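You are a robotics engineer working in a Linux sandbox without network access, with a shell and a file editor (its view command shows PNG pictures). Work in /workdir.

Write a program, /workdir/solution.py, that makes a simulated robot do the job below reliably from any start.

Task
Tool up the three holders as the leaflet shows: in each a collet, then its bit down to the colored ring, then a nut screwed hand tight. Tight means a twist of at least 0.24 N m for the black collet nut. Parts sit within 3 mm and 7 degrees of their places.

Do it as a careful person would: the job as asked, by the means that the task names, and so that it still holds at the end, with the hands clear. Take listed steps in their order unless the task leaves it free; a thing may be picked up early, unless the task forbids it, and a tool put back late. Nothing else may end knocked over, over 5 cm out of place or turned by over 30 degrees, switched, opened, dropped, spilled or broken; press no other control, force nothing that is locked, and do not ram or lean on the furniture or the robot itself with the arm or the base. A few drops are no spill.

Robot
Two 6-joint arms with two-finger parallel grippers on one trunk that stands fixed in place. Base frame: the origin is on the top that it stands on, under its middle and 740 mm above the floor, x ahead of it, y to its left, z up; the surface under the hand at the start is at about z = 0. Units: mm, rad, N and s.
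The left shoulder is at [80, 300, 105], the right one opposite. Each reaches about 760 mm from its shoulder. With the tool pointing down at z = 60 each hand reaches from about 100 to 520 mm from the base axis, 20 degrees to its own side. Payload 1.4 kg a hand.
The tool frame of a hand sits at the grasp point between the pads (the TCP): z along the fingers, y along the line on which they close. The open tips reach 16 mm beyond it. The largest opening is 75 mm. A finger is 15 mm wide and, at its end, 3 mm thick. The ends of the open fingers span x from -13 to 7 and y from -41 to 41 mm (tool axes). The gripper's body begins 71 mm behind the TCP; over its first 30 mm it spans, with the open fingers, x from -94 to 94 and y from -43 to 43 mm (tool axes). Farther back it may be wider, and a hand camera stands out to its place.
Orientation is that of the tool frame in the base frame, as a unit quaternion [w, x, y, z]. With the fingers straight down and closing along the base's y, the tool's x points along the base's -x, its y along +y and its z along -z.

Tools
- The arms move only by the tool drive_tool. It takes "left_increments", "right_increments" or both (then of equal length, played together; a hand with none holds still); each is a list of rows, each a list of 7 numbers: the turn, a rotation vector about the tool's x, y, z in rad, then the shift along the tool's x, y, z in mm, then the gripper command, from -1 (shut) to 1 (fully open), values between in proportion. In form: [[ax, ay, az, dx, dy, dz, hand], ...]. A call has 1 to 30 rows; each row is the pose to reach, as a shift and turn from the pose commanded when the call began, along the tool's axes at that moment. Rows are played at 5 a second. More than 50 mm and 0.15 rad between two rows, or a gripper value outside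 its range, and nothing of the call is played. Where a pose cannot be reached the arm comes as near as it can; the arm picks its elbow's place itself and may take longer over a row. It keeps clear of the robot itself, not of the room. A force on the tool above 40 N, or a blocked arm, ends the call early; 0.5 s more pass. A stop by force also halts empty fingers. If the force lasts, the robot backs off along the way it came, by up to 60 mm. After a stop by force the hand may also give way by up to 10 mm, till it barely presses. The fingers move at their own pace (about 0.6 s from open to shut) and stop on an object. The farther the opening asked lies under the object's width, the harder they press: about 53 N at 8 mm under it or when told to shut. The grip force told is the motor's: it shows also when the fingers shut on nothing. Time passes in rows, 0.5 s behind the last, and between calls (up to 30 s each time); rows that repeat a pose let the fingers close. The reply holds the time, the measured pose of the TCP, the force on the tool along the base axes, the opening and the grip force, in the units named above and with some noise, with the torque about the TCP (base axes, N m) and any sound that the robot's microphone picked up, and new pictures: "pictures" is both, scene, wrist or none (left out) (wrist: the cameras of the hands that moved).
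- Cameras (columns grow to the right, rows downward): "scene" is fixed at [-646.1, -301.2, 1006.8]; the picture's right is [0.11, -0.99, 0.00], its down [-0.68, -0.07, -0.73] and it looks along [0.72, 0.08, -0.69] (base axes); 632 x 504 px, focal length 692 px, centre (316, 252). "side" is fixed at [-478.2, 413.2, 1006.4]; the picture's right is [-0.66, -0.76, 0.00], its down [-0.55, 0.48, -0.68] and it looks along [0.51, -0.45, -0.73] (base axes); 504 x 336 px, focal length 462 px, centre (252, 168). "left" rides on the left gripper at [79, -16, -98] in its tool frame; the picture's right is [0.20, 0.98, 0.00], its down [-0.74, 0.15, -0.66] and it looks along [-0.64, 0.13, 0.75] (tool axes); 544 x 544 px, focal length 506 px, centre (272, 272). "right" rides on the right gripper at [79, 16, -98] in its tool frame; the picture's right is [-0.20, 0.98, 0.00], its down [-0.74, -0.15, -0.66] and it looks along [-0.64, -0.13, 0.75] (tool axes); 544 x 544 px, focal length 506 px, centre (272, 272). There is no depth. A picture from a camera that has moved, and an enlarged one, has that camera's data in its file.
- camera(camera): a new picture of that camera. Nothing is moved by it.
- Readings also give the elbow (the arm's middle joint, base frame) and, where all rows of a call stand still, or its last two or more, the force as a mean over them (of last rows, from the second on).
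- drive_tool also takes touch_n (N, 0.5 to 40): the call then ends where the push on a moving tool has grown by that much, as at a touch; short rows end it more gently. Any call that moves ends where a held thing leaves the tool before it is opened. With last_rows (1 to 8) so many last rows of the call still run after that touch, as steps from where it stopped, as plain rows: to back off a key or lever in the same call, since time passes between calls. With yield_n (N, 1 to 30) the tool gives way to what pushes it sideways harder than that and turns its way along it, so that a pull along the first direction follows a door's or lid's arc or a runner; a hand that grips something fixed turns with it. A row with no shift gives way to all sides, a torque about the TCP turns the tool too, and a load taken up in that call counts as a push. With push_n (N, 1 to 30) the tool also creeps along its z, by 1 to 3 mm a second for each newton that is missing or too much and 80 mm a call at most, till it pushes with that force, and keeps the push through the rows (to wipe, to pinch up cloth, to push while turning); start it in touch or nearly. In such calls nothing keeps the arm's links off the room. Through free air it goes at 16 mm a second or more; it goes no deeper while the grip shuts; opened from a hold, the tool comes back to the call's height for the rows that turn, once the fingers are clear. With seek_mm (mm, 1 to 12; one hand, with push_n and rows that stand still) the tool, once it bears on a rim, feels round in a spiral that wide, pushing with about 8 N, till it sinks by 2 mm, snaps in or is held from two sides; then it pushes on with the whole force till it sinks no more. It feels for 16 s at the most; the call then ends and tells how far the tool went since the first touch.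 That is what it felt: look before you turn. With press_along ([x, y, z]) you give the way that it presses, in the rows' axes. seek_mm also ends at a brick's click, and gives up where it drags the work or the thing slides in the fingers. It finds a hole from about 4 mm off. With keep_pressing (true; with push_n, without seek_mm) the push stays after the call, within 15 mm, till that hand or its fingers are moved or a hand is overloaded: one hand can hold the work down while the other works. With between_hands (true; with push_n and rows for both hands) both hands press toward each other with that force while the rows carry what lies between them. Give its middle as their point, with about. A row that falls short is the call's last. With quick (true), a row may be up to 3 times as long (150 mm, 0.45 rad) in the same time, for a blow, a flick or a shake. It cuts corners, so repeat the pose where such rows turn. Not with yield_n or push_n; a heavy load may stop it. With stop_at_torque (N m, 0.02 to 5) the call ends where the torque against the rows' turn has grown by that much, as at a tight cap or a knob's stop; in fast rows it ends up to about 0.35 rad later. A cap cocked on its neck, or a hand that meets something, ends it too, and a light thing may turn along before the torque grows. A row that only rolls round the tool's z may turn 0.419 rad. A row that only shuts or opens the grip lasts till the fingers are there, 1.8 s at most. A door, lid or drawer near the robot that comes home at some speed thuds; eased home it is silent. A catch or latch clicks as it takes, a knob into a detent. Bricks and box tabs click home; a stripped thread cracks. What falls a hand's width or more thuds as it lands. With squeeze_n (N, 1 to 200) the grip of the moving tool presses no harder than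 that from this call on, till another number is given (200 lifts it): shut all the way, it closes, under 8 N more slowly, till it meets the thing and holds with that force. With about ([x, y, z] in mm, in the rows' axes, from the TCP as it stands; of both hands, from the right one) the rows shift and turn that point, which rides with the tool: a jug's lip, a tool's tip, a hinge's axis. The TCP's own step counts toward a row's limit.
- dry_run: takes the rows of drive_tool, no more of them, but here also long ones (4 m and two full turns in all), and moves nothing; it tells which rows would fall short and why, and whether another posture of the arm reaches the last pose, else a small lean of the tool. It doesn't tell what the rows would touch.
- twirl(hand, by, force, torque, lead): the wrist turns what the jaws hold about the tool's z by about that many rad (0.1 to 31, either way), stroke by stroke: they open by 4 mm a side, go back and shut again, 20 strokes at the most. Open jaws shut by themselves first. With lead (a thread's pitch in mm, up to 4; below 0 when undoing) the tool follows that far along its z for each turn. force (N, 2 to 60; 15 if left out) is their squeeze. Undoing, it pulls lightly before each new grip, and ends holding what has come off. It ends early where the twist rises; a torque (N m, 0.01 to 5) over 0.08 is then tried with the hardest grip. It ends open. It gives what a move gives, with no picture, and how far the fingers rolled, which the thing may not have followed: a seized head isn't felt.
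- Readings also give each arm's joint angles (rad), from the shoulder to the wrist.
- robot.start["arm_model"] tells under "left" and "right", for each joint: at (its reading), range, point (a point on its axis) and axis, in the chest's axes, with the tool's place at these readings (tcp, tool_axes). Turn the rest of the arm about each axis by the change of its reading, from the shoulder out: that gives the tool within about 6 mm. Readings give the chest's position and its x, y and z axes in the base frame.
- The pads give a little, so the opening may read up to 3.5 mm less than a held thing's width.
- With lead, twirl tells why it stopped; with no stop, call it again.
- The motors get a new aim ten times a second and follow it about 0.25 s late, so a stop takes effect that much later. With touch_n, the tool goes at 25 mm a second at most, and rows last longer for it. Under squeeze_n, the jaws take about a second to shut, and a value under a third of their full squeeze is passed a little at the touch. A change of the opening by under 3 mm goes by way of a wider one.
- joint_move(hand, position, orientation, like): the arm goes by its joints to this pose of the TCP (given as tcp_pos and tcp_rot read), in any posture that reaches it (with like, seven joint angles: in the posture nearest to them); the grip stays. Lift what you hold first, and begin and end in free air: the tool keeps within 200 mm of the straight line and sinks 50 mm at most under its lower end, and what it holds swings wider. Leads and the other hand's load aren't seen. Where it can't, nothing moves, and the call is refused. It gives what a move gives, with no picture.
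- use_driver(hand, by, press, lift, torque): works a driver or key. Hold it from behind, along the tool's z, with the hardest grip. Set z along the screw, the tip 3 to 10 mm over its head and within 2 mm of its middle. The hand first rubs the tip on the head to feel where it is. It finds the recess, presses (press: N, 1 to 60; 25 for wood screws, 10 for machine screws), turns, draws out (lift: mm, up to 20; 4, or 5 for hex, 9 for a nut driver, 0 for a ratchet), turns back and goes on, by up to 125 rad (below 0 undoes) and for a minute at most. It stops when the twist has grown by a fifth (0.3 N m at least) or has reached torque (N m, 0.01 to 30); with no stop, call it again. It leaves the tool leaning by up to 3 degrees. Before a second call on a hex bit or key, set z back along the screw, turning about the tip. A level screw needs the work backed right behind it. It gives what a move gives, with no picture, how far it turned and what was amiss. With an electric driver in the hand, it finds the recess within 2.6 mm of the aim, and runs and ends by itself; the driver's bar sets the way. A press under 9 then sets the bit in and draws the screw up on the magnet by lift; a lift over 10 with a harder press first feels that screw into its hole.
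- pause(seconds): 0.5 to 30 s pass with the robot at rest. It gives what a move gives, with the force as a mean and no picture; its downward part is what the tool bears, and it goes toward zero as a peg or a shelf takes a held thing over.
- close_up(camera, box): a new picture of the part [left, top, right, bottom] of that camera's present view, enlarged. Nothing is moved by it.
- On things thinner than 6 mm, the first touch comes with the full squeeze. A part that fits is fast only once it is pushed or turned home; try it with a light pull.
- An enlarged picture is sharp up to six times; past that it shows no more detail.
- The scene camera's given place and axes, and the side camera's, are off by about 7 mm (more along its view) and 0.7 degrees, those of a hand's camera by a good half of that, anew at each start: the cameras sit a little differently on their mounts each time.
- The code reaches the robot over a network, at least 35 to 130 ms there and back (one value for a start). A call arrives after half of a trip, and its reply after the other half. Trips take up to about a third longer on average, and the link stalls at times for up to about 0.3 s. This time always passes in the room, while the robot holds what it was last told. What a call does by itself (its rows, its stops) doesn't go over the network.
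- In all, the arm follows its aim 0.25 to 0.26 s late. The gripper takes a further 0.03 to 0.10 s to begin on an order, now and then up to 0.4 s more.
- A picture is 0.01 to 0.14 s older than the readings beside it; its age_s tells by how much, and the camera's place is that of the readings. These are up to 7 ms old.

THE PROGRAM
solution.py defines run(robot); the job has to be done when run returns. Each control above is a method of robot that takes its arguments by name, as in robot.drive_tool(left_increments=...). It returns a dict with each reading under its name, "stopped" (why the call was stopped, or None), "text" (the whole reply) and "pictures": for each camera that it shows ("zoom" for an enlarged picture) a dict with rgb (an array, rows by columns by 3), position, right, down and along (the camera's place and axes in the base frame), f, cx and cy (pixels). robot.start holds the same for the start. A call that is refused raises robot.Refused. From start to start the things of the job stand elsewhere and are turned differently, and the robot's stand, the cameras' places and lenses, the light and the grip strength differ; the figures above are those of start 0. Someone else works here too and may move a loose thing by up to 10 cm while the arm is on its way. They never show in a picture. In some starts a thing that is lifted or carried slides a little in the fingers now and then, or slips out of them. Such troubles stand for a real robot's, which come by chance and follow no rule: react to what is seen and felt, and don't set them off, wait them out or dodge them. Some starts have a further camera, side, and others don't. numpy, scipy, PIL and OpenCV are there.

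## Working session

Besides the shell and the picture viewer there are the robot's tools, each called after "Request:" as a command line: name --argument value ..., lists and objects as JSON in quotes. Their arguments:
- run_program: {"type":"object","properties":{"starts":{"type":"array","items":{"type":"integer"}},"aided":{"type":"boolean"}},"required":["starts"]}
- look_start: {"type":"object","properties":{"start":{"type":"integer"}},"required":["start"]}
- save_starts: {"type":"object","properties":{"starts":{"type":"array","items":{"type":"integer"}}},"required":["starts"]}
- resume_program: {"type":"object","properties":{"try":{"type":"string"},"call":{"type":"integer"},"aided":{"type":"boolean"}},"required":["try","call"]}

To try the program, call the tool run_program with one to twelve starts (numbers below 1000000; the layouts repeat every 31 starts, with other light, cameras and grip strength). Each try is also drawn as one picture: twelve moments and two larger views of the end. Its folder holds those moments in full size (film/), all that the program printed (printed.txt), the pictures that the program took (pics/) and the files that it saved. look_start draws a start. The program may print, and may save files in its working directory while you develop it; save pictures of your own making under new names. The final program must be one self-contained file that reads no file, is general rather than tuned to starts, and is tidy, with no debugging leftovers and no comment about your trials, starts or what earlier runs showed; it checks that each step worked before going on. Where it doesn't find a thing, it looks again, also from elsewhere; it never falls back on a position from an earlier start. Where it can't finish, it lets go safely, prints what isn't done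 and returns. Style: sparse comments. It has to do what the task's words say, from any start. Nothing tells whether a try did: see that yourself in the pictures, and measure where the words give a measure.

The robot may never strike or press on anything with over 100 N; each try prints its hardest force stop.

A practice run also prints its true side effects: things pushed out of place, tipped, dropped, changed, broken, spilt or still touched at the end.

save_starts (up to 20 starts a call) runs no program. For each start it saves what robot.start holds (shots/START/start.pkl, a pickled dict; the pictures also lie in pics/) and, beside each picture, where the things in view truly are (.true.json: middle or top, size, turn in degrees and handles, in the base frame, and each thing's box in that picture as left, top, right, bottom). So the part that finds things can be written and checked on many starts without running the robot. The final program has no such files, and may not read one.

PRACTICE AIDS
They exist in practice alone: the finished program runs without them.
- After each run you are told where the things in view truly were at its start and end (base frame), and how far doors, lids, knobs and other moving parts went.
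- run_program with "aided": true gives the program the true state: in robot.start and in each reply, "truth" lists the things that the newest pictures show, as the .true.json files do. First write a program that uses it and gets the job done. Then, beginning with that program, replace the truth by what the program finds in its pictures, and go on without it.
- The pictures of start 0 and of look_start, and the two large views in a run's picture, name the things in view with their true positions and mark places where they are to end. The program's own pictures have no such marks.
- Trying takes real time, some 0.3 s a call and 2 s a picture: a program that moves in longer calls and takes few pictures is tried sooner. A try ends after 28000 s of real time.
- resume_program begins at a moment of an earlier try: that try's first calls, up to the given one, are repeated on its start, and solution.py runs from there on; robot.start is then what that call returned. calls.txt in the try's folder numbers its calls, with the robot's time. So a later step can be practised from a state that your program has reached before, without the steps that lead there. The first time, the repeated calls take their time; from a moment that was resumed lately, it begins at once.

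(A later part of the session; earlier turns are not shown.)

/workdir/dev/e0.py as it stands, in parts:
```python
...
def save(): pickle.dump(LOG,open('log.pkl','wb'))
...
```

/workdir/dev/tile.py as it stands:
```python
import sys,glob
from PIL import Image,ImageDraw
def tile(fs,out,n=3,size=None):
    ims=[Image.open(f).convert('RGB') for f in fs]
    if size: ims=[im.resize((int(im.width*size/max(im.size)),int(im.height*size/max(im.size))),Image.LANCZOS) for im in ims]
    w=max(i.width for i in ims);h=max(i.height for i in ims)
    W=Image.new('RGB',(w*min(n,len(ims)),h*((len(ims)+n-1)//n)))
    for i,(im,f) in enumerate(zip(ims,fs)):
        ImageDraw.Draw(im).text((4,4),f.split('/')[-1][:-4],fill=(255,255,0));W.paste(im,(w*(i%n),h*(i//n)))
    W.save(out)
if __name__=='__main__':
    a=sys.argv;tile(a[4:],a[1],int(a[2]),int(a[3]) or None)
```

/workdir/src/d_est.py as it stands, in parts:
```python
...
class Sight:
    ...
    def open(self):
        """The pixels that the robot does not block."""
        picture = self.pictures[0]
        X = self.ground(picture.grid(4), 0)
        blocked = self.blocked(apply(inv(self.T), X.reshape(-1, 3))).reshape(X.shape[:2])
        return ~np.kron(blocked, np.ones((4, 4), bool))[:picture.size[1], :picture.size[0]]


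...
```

View /workdir/runs/051_start106/film.png

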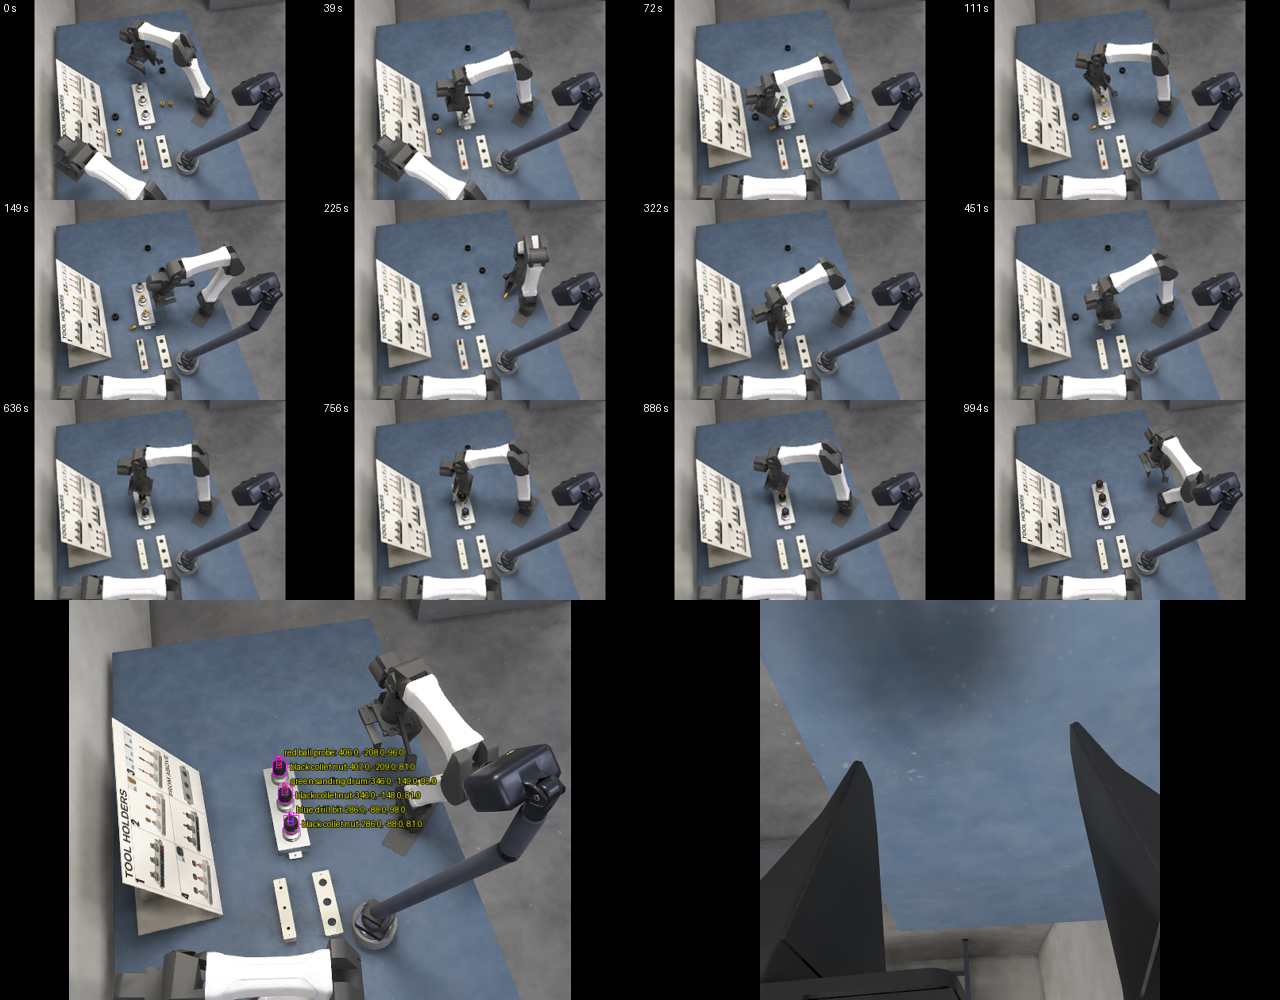

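View /workdir/runs/051_start111/film.png

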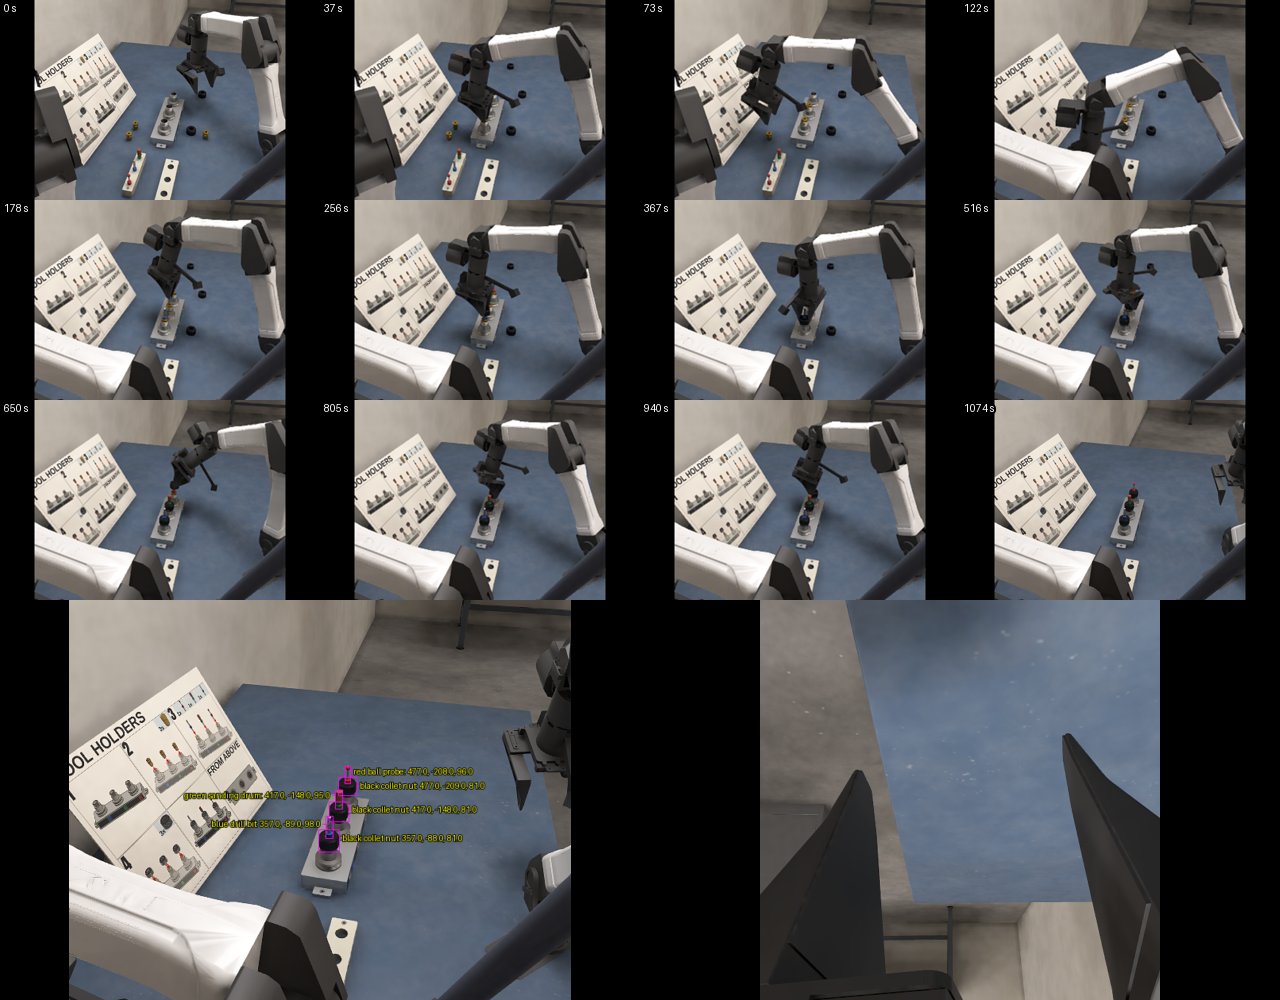

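```bash
cd /workdir; r=runs/051_start106; sed -n '18,62p' $r/calls.txt | tr '\n' ';'; echo; ls $r/film; ls $r/pics/*.png | grep -v zoom | sed -n '1,26p' | xargs -n1 basename | tr '\n' ' '; python3 dev/tile.py v/t.png 5 256 $(ls $r/pics/*.png | grep -v zoom | sed -n '5,24p')
```

```text
18 20.5 s drive_tool;19 21.5 s drive_tool;20 23.3 s drive_tool;21 24.3 s drive_tool;22 25.8 s drive_tool;23 27.2 s drive_tool;24 29.0 s drive_tool;25 32.5 s drive_tool;26 32.6 s close_up;27 34.8 s drive_tool;28 35.8 s drive_tool;29 36.8 s drive_tool;30 36.9 s camera;31 37.0 s close_up;32 39.1 s drive_tool;33 41.3 s drive_tool;34 42.3 s drive_tool;35 44.5 s drive_tool;36 44.6 s close_up;37 46.5 s joint_move;38 49.5 s drive_tool;39 53.3 s drive_tool;40 55.1 s drive_tool;41 56.3 s drive_tool;42 60.7 s drive_tool;43 61.0 s camera;44 61.4 s close_up;45 61.6 s camera;46 64.8 s drive_tool;47 72.0 s drive_tool;48 75.1 s drive_tool;49 82.3 s drive_tool;50 83.8 s drive_tool;51 85.5 s drive_tool;52 87.7 s drive_tool;53 89.5 s drive_tool;54 90.5 s drive_tool;55 91.5 s drive_tool;56 92.9 s drive_tool;57 94.7 s drive_tool;58 98.5 s drive_tool;59 98.7 s close_up;60 100.9 s drive_tool;61 101.9 s drive_tool;62 102.0 s camera;
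00_0s.png
01_39s.png
02_72s.png
03_111s.png
04_149s.png
05_225s.png
06_322s.png
07_451s.png
08_636s.png
09_756s.png
10_886s.png
11_994s.png
000_left.png 000_right.png 000_scene.png 000_side.png 014_right.png 015_right.png 018_right.png 019_right.png 029_right.png 035_right.png 041_right.png 047_right.png 048_right.png 051_right.png 053_scene.png 055_side.png 056_right.png 057_right.png 059_right.png 062_right.png 063_right.png 072_right.png 077_right.png 084_right.png 087_right.png 088_scene.png 
```

View /workdir/v/t.png

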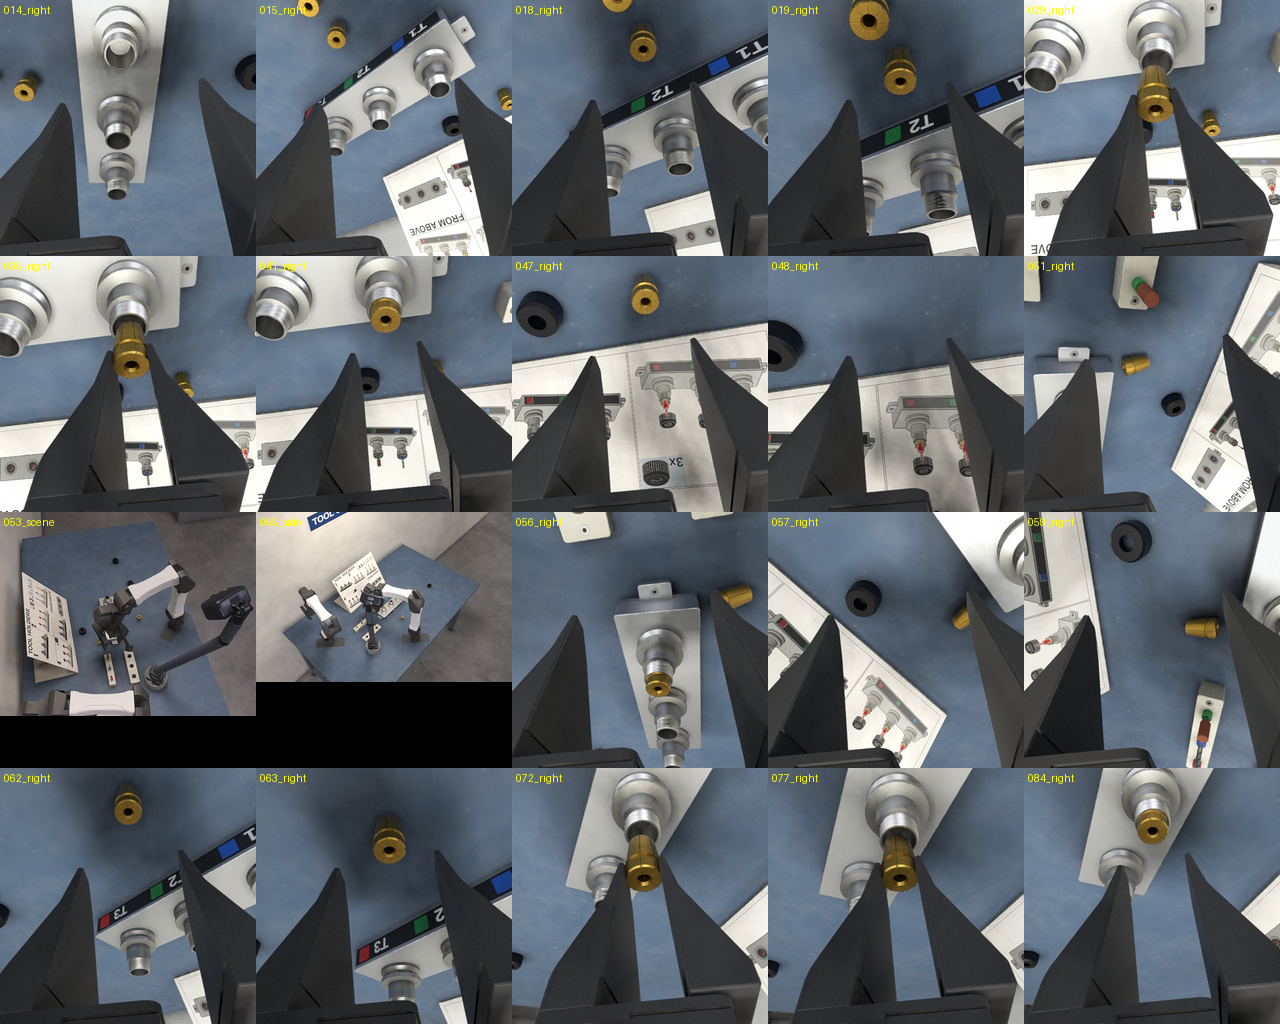

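```bash
cd /workdir; for d in runs/051_*; do echo $d $(ls $d/pics | grep "_scene.png\|_left.png" | sed 's/.png//' | tr '\n' ' ') "| hand pics" $(ls $d/pics | grep -c "_right.png\|_left.png"); done; python3 - <<'E'
from PIL import Image, ImageDraw
import glob
def sheet(starts,out):
    W=Image.new('RGB',(8*200,len(starts)*160))
    for r,s in enumerate(starts):
        fs=sorted(glob.glob(f'runs/051_start{s}/film/*.png'))
        for c,i in enumerate((0,2,3,4,5,7,9,11)):
            im=Image.open(fs[i]).convert('RGB').resize((200,160),Image.LANCZOS); ImageDraw.Draw(im).text((3,3),f'{s} '+fs[i].split('_')[-1][:-4],fill=(255,255,0)); W.paste(im,(c*200,r*160))
    W.save(out)
sheet([100,101,102,103,104],'v/a.png'); sheet([105,107,108,109,110],'v/b.png')
E
```

```text
runs/051_start100 000_left 000_scene | hand pics 57
runs/051_start101 000_left 000_scene | hand pics 69
runs/051_start102 000_left 000_scene | hand pics 56
runs/051_start103 000_left 000_scene | hand pics 55
runs/051_start104 000_left 000_scene | hand pics 55
runs/051_start105 000_left 000_scene 047_left 052_left 053_left 064_left 070_left 077_left 089_scene 112_scene 120_scene 129_scene 133_left 140_scene 164_left 167_left 192_left 196_left 199_left 201_left 212_left 220_left 227_left 601_left 805_left 807_left | hand pics 88
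runs/051_start106 000_left 000_scene 053_scene 088_scene 097_scene 106_scene | hand pics 80
runs/051_start107 000_left 000_scene | hand pics 55
runs/051_start108 000_left 000_scene | hand pics 55
runs/051_start109 000_left 000_scene 280_left 283_left 284_left 292_left 297_left 311_left 313_left 385_left 438_left 610_left 612_left | hand pics 58
runs/051_start110 000_left 000_scene | hand pics 66
runs/051_start111 000_left 000_scene 352_scene | hand pics 58
```

View /workdir/v/a.png

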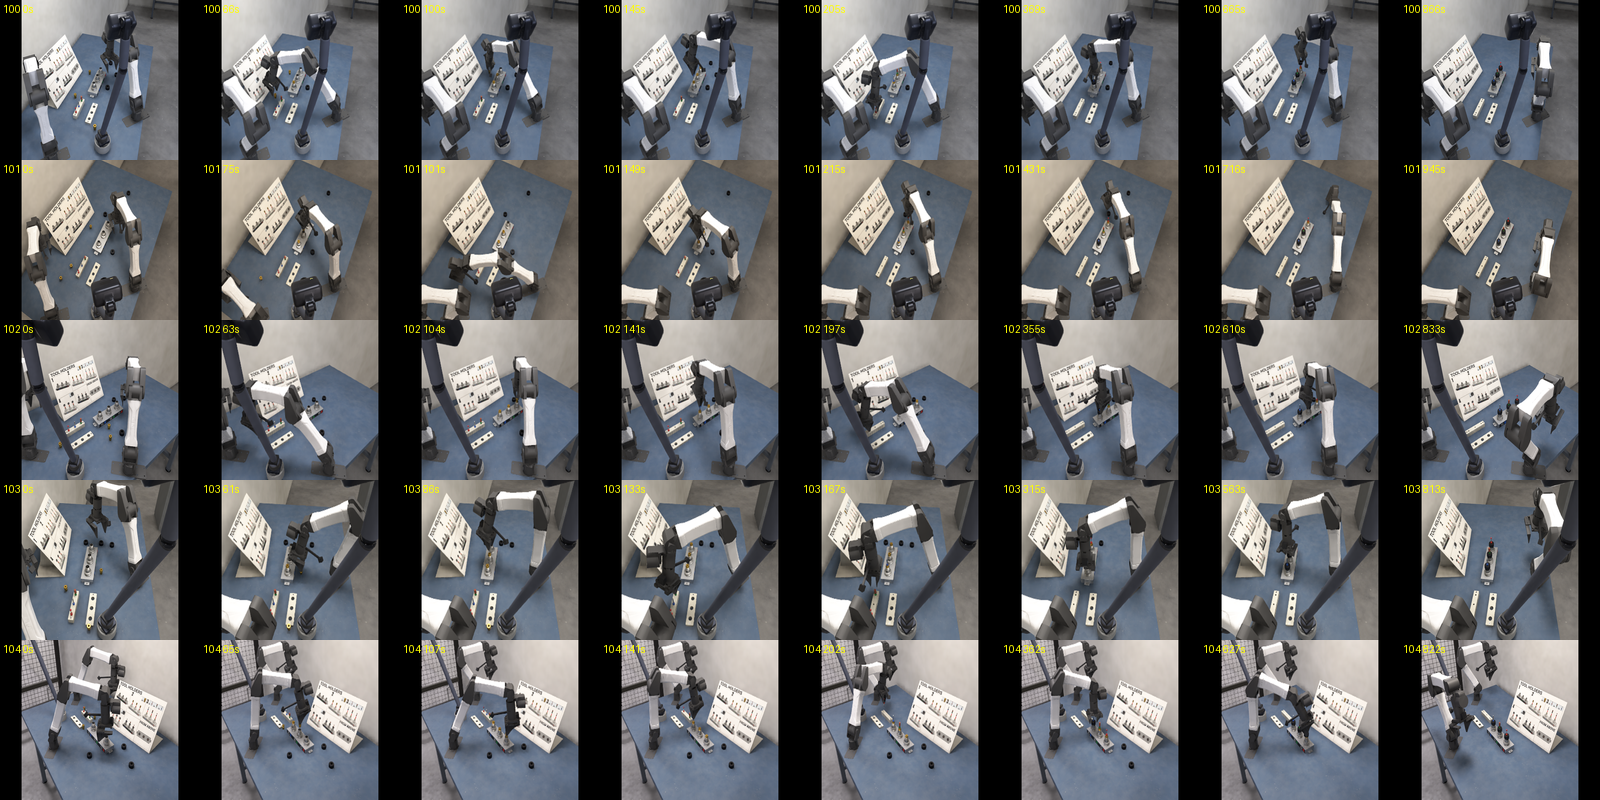

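View /workdir/v/b.png

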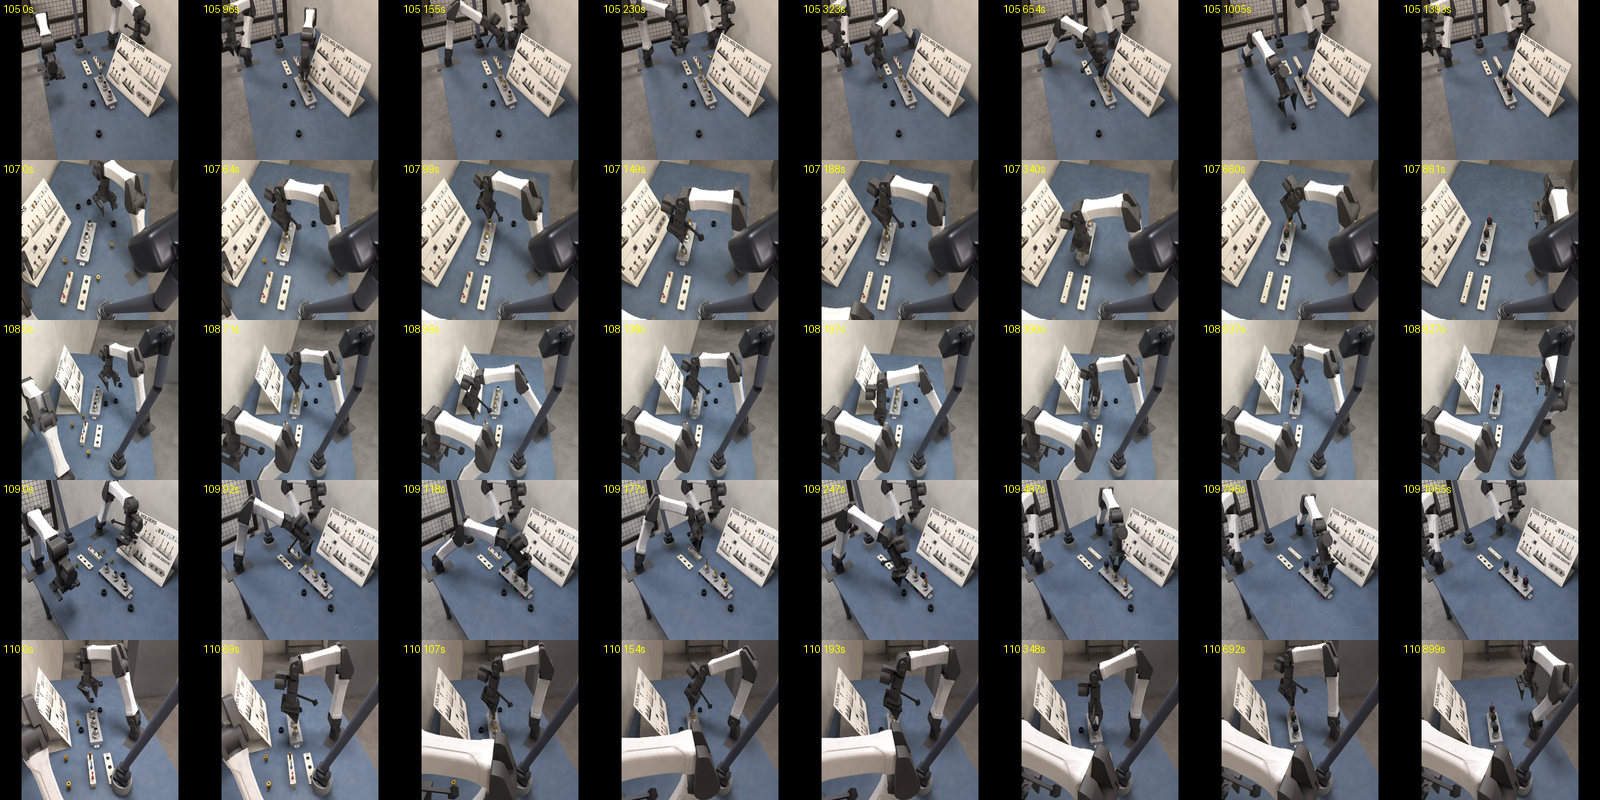

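```bash
cd /workdir; p(){ ls runs/051_start$1/pics/*.png | grep "_right\|_left"; }; python3 dev/tile.py v/a.png 12 130 $(p 110 | sed -n '4,39p') $(p 111 | sed -n '39,50p') $(p 101 | sed -n '46,69p'); python3 dev/tile.py v/b.png 12 130 $(p 105 | sed -n '8,55p') $(p 101 | sed -n '4,27p')
```

```text
(no output)
```

View /workdir/v/a.png

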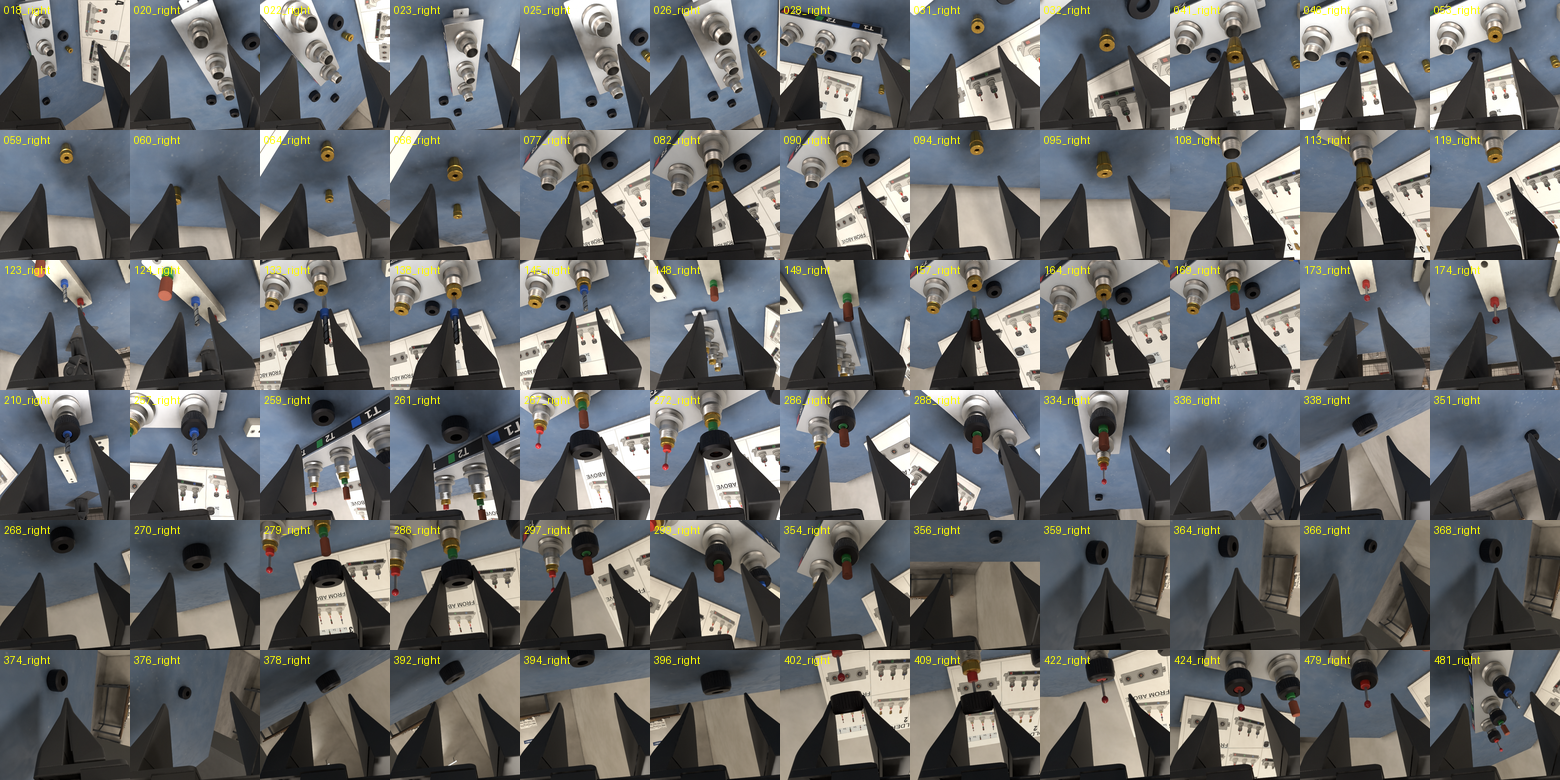

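View /workdir/v/b.png

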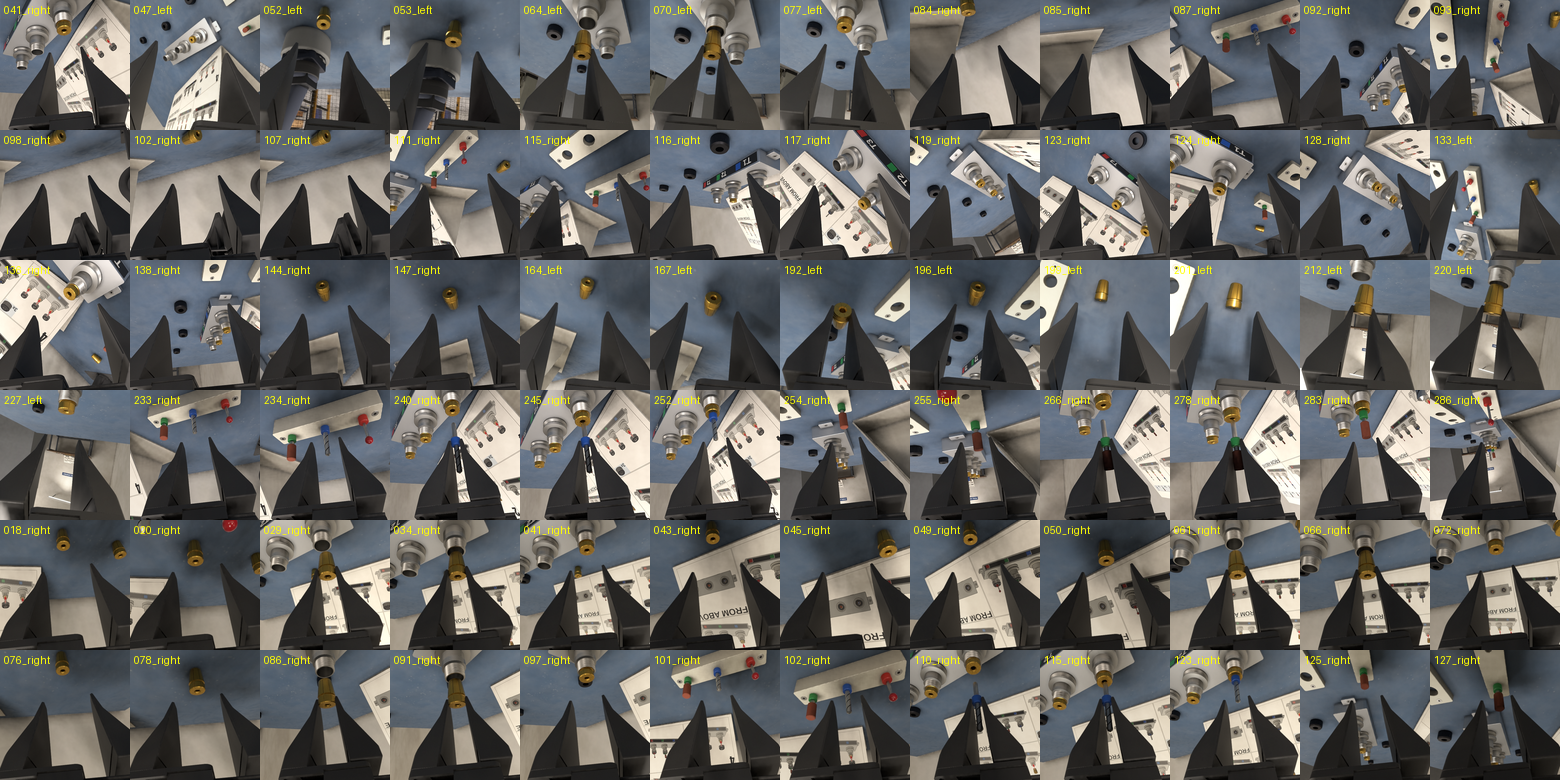

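```bash
cd /workdir; r=runs/051_start105; python3 dev/tile.py v/t.png 3 380 $r/pics/{084,087,098,102,107,111}_right.png; sed -n '72,100p' $r/calls.txt | tr '\n' ';'
```

```text
72 125.0 s camera;73 125.5 s close_up;74 125.7 s camera;75 129.5 s drive_tool;76 132.5 s drive_tool;77 136.1 s drive_tool;78 139.9 s drive_tool;79 140.9 s drive_tool;80 142.0 s drive_tool;81 145.2 s drive_tool;82 146.5 s drive_tool;83 147.5 s drive_tool;84 148.6 s drive_tool;85 151.8 s drive_tool;86 153.1 s drive_tool;87 154.1 s drive_tool;88 155.2 s drive_tool;89 158.8 s drive_tool;90 161.6 s drive_tool;91 161.9 s camera;92 162.3 s close_up;93 162.5 s camera;94 165.3 s drive_tool;95 169.3 s drive_tool;96 175.1 s drive_tool;97 182.2 s drive_tool;98 182.6 s camera;99 183.1 s close_up;100 183.3 s camera;
```

View /workdir/v/t.png

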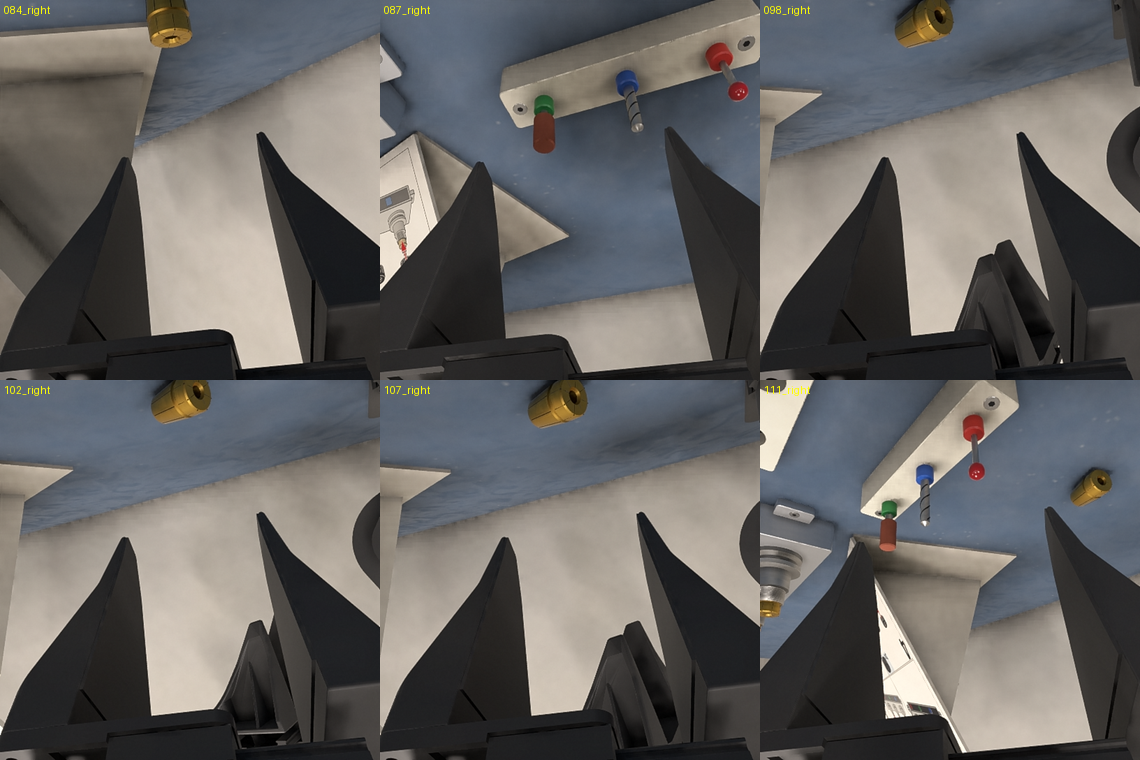

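Request:
run_program --starts '[112,113,114,115,116,117,118,119,120,121,122,123]'

```text
start 112: the program ran to its end; ended at 852 s after 382 calls; force stops 0; side effects: none; picture: runs/052_start112/film.png
truly, at the start (base frame, mm): spring collet middle [19.0, 124.0, 16.0], turned 49.0 degrees; spring collet middle [261.0, 81.0, 16.0], turned -143.0 degrees; spring collet middle [430.0, -119.0, 16.0], turned -11.0 degrees; blue drill bit middle [191.0, 78.0, 36.0], turned -45.0 degrees; green sanding drum middle [226.0, 42.0, 33.0], turned -45.0 degrees; red ball probe middle [156.0, 113.0, 34.0], turned -45.0 degrees; black collet nut middle [653.0, -495.0, 11.0], turned -95.0 degrees; black collet nut middle [551.0, -186.0, 11.0], turned 89.0 degrees; black collet nut middle [502.0, -358.0, 11.0], turned 39.0 degrees; tooling leaflet middle [612.0, -19.0, 133.0], turned -38.0 degrees
truly, at the end (base frame, mm): spring collet middle [406.0, -208.0, 72.0], turned -48.0 degrees; spring collet middle [346.0, -149.0, 73.0], turned -179.0 degrees; spring collet middle [286.0, -88.0, 72.0], turned -1.0 degrees; blue drill bit middle [286.0, -88.0, 98.0], turned -120.0 degrees; green sanding drum middle [346.0, -149.0, 95.0], turned 23.0 degrees; red ball probe middle [406.0, -208.0, 96.0], turned -167.0 degrees; black collet nut middle [407.0, -209.0, 81.0], turned -87.0 degrees; black collet nut middle [346.0, -148.0, 81.0], turned 89.0 degrees; black collet nut middle [286.0, -88.0, 81.0], turned 63.0 degrees

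start 113: the program ran to its end; ended at 830 s after 380 calls; force stops 0; side effects: none; picture: runs/052_start113/film.png
truly, at the start (base frame, mm): spring collet middle [311.0, -144.0, 16.0], turned 153.0 degrees; spring collet middle [240.0, -218.0, 16.0], turned 22.0 degrees; spring collet middle [-1.0, 118.0, 16.0], turned -46.0 degrees; blue drill bit middle [226.0, 113.0, 36.0], turned -45.0 degrees; green sanding drum middle [262.0, 78.0, 33.0], turned -45.0 degrees; red ball probe middle [191.0, 148.0, 34.0], turned -45.0 degrees; black collet nut middle [564.0, -255.0, 11.0], turned -118.0 degrees; black collet nut middle [461.0, 8.0, 11.0], turned 40.0 degrees; black collet nut middle [371.0, -250.0, 11.0], turned -128.0 degrees; tooling leaflet middle [562.0, 136.0, 133.0], turned -48.0 degrees
truly, at the end (base frame, mm): spring collet middle [382.0, -113.0, 72.0], turned 139.0 degrees; spring collet middle [441.0, -173.0, 72.0], turned -167.0 degrees; blue drill bit middle [322.0, -54.0, 98.0], turned -120.0 degrees; green sanding drum middle [382.0, -113.0, 95.0], turned -156.0 degrees; red ball probe middle [441.0, -173.0, 96.0], turned -168.0 degrees; black collet nut middle [382.0, -113.0, 81.0], turned -119.0 degrees; black collet nut middle [442.0, -173.0, 81.0], turned -20.0 degrees; black collet nut middle [322.0, -53.0, 81.0], turned -89.0 degrees

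start 114: the program ran to its end; ended at 891 s after 428 calls; force stops 0; side effects: none; picture: runs/052_start114/film.png
truly, at the start (base frame, mm): spring collet middle [192.0, -86.0, 16.0], turned -144.0 degrees; spring collet middle [166.0, -40.0, 16.0], turned -147.0 degrees; spring collet middle [259.0, 233.0, 16.0], turned 2.0 degrees; blue drill bit middle [226.0, 113.0, 36.0], turned -45.0 degrees; green sanding drum middle [262.0, 78.0, 33.0], turned -45.0 degrees; red ball probe middle [191.0, 148.0, 34.0], turned -45.0 degrees; black collet nut middle [439.0, -453.0, 11.0], turned -75.0 degrees; black collet nut middle [540.0, -145.0, 11.0], turned 98.0 degrees; black collet nut middle [599.0, -202.0, 11.0], turned 165.0 degrees; tooling leaflet middle [632.0, 37.0, 133.0], turned -41.0 degrees
truly, at the end (base frame, mm): spring collet middle [442.0, -173.0, 72.0], turned -46.0 degrees; blue drill bit middle [322.0, -53.0, 98.0], turned -120.0 degrees; green sanding drum middle [382.0, -114.0, 95.0], turned -155.0 degrees; red ball probe middle [442.0, -173.0, 96.0], turned -168.0 degrees; black collet nut middle [322.0, -53.0, 81.0], turned -37.0 degrees; black collet nut middle [442.0, -173.0, 81.0], turned 110.0 degrees; black collet nut middle [382.0, -113.0, 81.0], turned 179.0 degrees

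start 115: the program ran to its end; ended at 811 s after 350 calls; force stops 0; side effects: none; picture: runs/052_start115/film.png
truly, at the start (base frame, mm): spring collet middle [284.0, -36.0, 16.0], turned 28.0 degrees; spring collet middle [290.0, 61.0, 16.0], turned -64.0 degrees; spring collet middle [82.0, 124.0, 16.0], turned 87.0 degrees; blue drill bit middle [191.0, 7.0, 36.0], turned -45.0 degrees; green sanding drum middle [226.0, -28.0, 33.0], turned -45.0 degrees; red ball probe middle [156.0, 42.0, 34.0], turned -45.0 degrees; black collet nut middle [373.0, -112.0, 11.0], turned 18.0 degrees; black collet nut middle [442.0, -441.0, 11.0], turned -89.0 degrees; black collet nut middle [559.0, -450.0, 11.0], turned -36.0 degrees; tooling leaflet middle [569.0, -57.0, 133.0], turned -38.0 degrees
truly, at the end (base frame, mm): spring collet middle [406.0, -279.0, 72.0], turned 16.0 degrees; spring collet middle [286.0, -159.0, 72.0], turned -88.0 degrees; spring collet middle [346.0, -219.0, 73.0], turned 4.0 degrees; blue drill bit middle [287.0, -160.0, 98.0], turned -120.0 degrees; green sanding drum middle [346.0, -219.0, 95.0], turned 11.0 degrees; red ball probe middle [406.0, -279.0, 96.0], turned -179.0 degrees; black collet nut middle [346.0, -219.0, 81.0], turned -53.0 degrees; black collet nut middle [286.0, -159.0, 81.0], turned -57.0 degrees; black collet nut middle [407.0, -279.0, 81.0], turned -46.0 degrees

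start 116: the program ran to its end; ended at 829 s after 390 calls; force stops 0; side effects: none; picture: runs/052_start116/film.png
truly, at the start (base frame, mm): spring collet middle [273.0, 206.0, 16.0], turned -162.0 degrees; spring collet middle [164.0, -100.0, 16.0], turned -152.0 degrees; spring collet middle [201.0, -70.0, 16.0], turned 57.0 degrees; blue drill bit middle [226.0, 113.0, 36.0], turned -45.0 degrees; green sanding drum middle [262.0, 78.0, 33.0], turned -45.0 degrees; red ball probe middle [191.0, 148.0, 34.0], turned -45.0 degrees; black collet nut middle [417.0, -419.0, 11.0], turned 19.0 degrees; black collet nut middle [559.0, -93.0, 11.0], turned -171.0 degrees; black collet nut middle [256.0, -224.0, 11.0], turned 166.0 degrees; tooling leaflet middle [571.0, 100.0, 133.0], turned -44.0 degrees
truly, at the end (base frame, mm): spring collet middle [442.0, -173.0, 72.0], turned 163.0 degrees; spring collet middle [322.0, -53.0, 72.0], turned -165.0 degrees; spring collet middle [382.0, -113.0, 72.0], turned 21.0 degrees; blue drill bit middle [322.0, -53.0, 98.0], turned -108.0 degrees; green sanding drum middle [382.0, -114.0, 95.0], turned -144.0 degrees; red ball probe middle [442.0, -173.0, 96.0], turned -156.0 degrees; black collet nut middle [382.0, -113.0, 81.0], turned 33.0 degrees; black collet nut middle [442.0, -173.0, 81.0], turned 167.0 degrees; black collet nut middle [322.0, -53.0, 81.0], turned 168.0 degrees

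start 117: the program ran to its end; ended at 903 s after 427 calls; force stops 0; side effects: none; picture: runs/052_start117/film.png
truly, at the start (base frame, mm): spring collet middle [312.0, -214.0, 16.0], turned 102.0 degrees; spring collet middle [243.0, -123.0, 16.0], turned 105.0 degrees; spring collet middle [335.0, -58.0, 16.0], turned -34.0 degrees; blue drill bit middle [297.0, 42.0, 36.0], turned -45.0 degrees; green sanding drum middle [332.0, 7.0, 33.0], turned -45.0 degrees; red ball probe middle [262.0, 78.0, 34.0], turned -45.0 degrees; black collet nut middle [598.0, -322.0, 11.0], turned -132.0 degrees; black collet nut middle [505.0, -75.0, 11.0], turned -93.0 degrees; black collet nut middle [526.0, -535.0, 11.0], turned 158.0 degrees; tooling leaflet middle [642.0, 35.0, 133.0], turned -44.0 degrees
truly, at the end (base frame, mm): spring collet middle [392.0, -124.0, 72.0], turned 113.0 degrees; spring collet middle [452.0, -184.0, 72.0], turned 69.0 degrees; spring collet middle [512.0, -244.0, 72.0], turned -36.0 degrees; blue drill bit middle [392.0, -124.0, 98.0], turned -58.0 degrees; green sanding drum middle [452.0, -184.0, 95.0], turned -1.0 degrees; red ball probe middle [513.0, -244.0, 96.0], turned -168.0 degrees; black collet nut middle [513.0, -244.0, 81.0], turned -142.0 degrees; black collet nut middle [392.0, -124.0, 81.0], turned -102.0 degrees; black collet nut middle [453.0, -184.0, 81.0], turned 171.0 degrees

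start 118: the program ran to its end; ended at 837 s after 381 calls; force stops 0; side effects: none; picture: runs/052_start118/film.png
truly, at the start (base frame, mm): spring collet middle [300.0, 0.0, 16.0], turned -102.0 degrees; spring collet middle [231.0, -169.0, 16.0], turned 5.0 degrees; spring collet middle [62.0, 168.0, 16.0], turned -20.0 degrees; blue drill bit middle [191.0, 78.0, 36.0], turned -45.0 degrees; green sanding drum middle [226.0, 42.0, 33.0], turned -45.0 degrees; red ball probe middle [156.0, 113.0, 34.0], turned -45.0 degrees; black collet nut middle [542.0, -448.0, 11.0], turned 92.0 degrees; black collet nut middle [422.0, -341.0, 11.0], turned 158.0 degrees; black collet nut middle [668.0, -329.0, 11.0], turned -44.0 degrees; tooling leaflet middle [571.0, 52.0, 133.0], turned -39.0 degrees
truly, at the end (base frame, mm): spring collet middle [346.0, -149.0, 73.0], turned 9.0 degrees; spring collet middle [407.0, -209.0, 73.0], turned -115.0 degrees; blue drill bit middle [287.0, -89.0, 98.0], turned -107.0 degrees; green sanding drum middle [346.0, -149.0, 95.0], turned 36.0 degrees; red ball probe middle [407.0, -209.0, 96.0], turned -156.0 degrees; black collet nut middle [346.0, -148.0, 81.0], turned 120.0 degrees; black collet nut middle [286.0, -88.0, 81.0], turned -176.0 degrees; black collet nut middle [407.0, -209.0, 81.0], turned -53.0 degrees

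start 119: the program ran to its end; ended at 830 s after 371 calls; force stops 0; side effects: none; picture: runs/052_start119/film.png
truly, at the start (base frame, mm): spring collet middle [296.0, -29.0, 16.0], turned -25.0 degrees; spring collet middle [406.0, -90.0, 16.0], turned -84.0 degrees; spring collet middle [318.0, -75.0, 16.0], turned -100.0 degrees; blue drill bit middle [191.0, 7.0, 36.0], turned -45.0 degrees; green sanding drum middle [226.0, -28.0, 33.0], turned -45.0 degrees; red ball probe middle [156.0, 42.0, 34.0], turned -45.0 degrees; black collet nut middle [510.0, -305.0, 11.0], turned -78.0 degrees; black collet nut middle [601.0, -400.0, 11.0], turned -75.0 degrees; black collet nut middle [512.0, -482.0, 11.0], turned 65.0 degrees; tooling leaflet middle [559.0, -32.0, 133.0], turned -40.0 degrees
truly, at the end (base frame, mm): spring collet middle [406.0, -279.0, 72.0], turned -72.0 degrees; spring collet middle [286.0, -159.0, 72.0], turned -85.0 degrees; spring collet middle [346.0, -219.0, 72.0], turned -172.0 degrees; blue drill bit middle [286.0, -159.0, 98.0], turned -120.0 degrees; green sanding drum middle [346.0, -219.0, 95.0], turned 11.0 degrees; red ball probe middle [406.0, -279.0, 96.0], turned -179.0 degrees; black collet nut middle [286.0, -159.0, 81.0], turned -89.0 degrees; black collet nut middle [407.0, -279.0, 81.0], turned -89.0 degrees; black collet nut middle [346.0, -219.0, 81.0], turned 80.0 degrees; tooling leaflet middle [559.0, -32.0, 133.0], turned -40.0 degrees

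start 120: the program ran to its end; ended at 957 s after 476 calls; force stops 0; side effects: none; picture: runs/052_start120/film.png
truly, at the start (base frame, mm): spring collet middle [256.0, 212.0, 16.0], turned -113.0 degrees; spring collet middle [179.0, 52.0, 16.0], turned -115.0 degrees; spring collet middle [336.0, -293.0, 16.0], turned 137.0 degrees; blue drill bit middle [297.0, 42.0, 36.0], turned -45.0 degrees; green sanding drum middle [332.0, 7.0, 33.0], turned -45.0 degrees; red ball probe middle [262.0, 78.0, 34.0], turned -45.0 degrees; black collet nut middle [652.0, -407.0, 11.0], turned -58.0 degrees; black collet nut middle [774.0, -319.0, 11.0], turned -58.0 degrees; black collet nut middle [414.0, -408.0, 11.0], turned 4.0 degrees; tooling leaflet middle [665.0, -12.0, 133.0], turned -32.0 degrees
truly, at the end (base frame, mm): spring collet middle [452.0, -184.0, 73.0], turned -173.0 degrees; spring collet middle [513.0, -244.0, 72.0], turned 150.0 degrees; blue drill bit middle [392.0, -124.0, 98.0], turned -60.0 degrees; green sanding drum middle [452.0, -184.0, 95.0], turned 12.0 degrees; red ball probe middle [512.0, -244.0, 96.0], turned -169.0 degrees; black collet nut middle [453.0, -184.0, 81.0], turned -54.0 degrees; black collet nut middle [513.0, -244.0, 81.0], turned -48.0 degrees; black collet nut middle [392.0, -124.0, 81.0], turned 18.0 degrees

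start 121: the program ran to its end; ended at 832 s after 381 calls; force stops 0; side effects: none; picture: runs/052_start121/film.png
truly, at the start (base frame, mm): spring collet middle [248.0, -309.0, 16.0], turned 75.0 degrees; spring collet middle [115.0, 75.0, 16.0], turned -65.0 degrees; spring collet middle [273.0, 183.0, 16.0], turned 145.0 degrees; blue drill bit middle [226.0, 42.0, 36.0], turned -45.0 degrees; green sanding drum middle [262.0, 7.0, 33.0], turned -45.0 degrees; red ball probe middle [191.0, 78.0, 34.0], turned -45.0 degrees; black collet nut middle [490.0, -341.0, 11.0], turned -151.0 degrees; black collet nut middle [600.0, -521.0, 11.0], turned 83.0 degrees; black collet nut middle [650.0, -388.0, 11.0], turned -96.0 degrees; tooling leaflet middle [556.0, -77.0, 133.0], turned -55.0 degrees
truly, at the end (base frame, mm): spring collet middle [321.0, -124.0, 72.0], turned -124.0 degrees; spring collet middle [442.0, -244.0, 72.0], turned 96.0 degrees; blue drill bit middle [322.0, -124.0, 98.0], turned -121.0 degrees; green sanding drum middle [382.0, -184.0, 95.0], turned 24.0 degrees; red ball probe middle [442.0, -244.0, 96.0], turned -168.0 degrees; black collet nut middle [322.0, -124.0, 81.0], turned -139.0 degrees; black collet nut middle [382.0, -184.0, 81.0], turned 108.0 degrees; black collet nut middle [442.0, -244.0, 81.0], turned -94.0 degrees

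start 122: the program ran to its end; ended at 900 s after 386 calls; force stops 0; side effects: none; picture: runs/052_start122/film.png
truly, at the start (base frame, mm): spring collet middle [278.0, -25.0, 16.0], turned -95.0 degrees; spring collet middle [152.0, -191.0, 16.0], turned -171.0 degrees; spring collet middle [204.0, -148.0, 16.0], turned 69.0 degrees; blue drill bit middle [156.0, 42.0, 36.0], turned -45.0 degrees; green sanding drum middle [191.0, 7.0, 33.0], turned -45.0 degrees; red ball probe middle [120.0, 78.0, 34.0], turned -45.0 degrees; black collet nut middle [676.0, -486.0, 11.0], turned -43.0 degrees; black collet nut middle [317.0, -480.0, 11.0], turned 137.0 degrees; black collet nut middle [486.0, -342.0, 11.0], turned -26.0 degrees; tooling leaflet middle [566.0, -83.0, 133.0], turned -53.0 degrees
truly, at the end (base frame, mm): spring collet middle [251.0, -124.0, 72.0], turned -107.0 degrees; spring collet middle [371.0, -244.0, 73.0], turned 62.0 degrees; blue drill bit middle [251.0, -124.0, 98.0], turned -108.0 degrees; green sanding drum middle [311.0, -184.0, 95.0], turned -155.0 degrees; red ball probe middle [371.0, -244.0, 96.0], turned -170.0 degrees; black collet nut middle [371.0, -244.0, 81.0], turned -40.0 degrees; black collet nut middle [311.0, -184.0, 81.0], turned 174.0 degrees; black collet nut middle [251.0, -124.0, 81.0], turned -1.0 degrees

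start 123: the program ran to its end; ended at 870 s after 396 calls; force stops 0; side effects: none; picture: runs/052_start123/film.png
truly, at the start (base frame, mm): spring collet middle [181.0, -36.0, 16.0], turned 149.0 degrees; spring collet middle [154.0, -222.0, 16.0], turned 136.0 degrees; spring collet middle [263.0, -44.0, 16.0], turned -116.0 degrees; blue drill bit middle [156.0, 42.0, 36.0], turned -45.0 degrees; green sanding drum middle [191.0, 7.0, 33.0], turned -45.0 degrees; red ball probe middle [120.0, 78.0, 34.0], turned -45.0 degrees; black collet nut middle [241.0, -245.0, 11.0], turned 132.0 degrees; black collet nut middle [454.0, -315.0, 11.0], turned -153.0 degrees; black collet nut middle [502.0, -389.0, 11.0], turned 21.0 degrees; tooling leaflet middle [495.0, 7.0, 133.0], turned -34.0 degrees
truly, at the end (base frame, mm): spring collet middle [371.0, -244.0, 73.0], turned 101.0 degrees; spring collet middle [311.0, -184.0, 72.0], turned 161.0 degrees; blue drill bit middle [251.0, -124.0, 98.0], turned -108.0 degrees; green sanding drum middle [310.0, -184.0, 95.0], turned 25.0 degrees; red ball probe middle [371.0, -244.0, 96.0], turned -168.0 degrees; black collet nut middle [371.0, -244.0, 81.0], turned 74.0 degrees; black collet nut middle [251.0, -124.0, 81.0], turned -116.0 degrees; black collet nut middle [311.0, -184.0, 81.0], turned 35.0 degrees
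```

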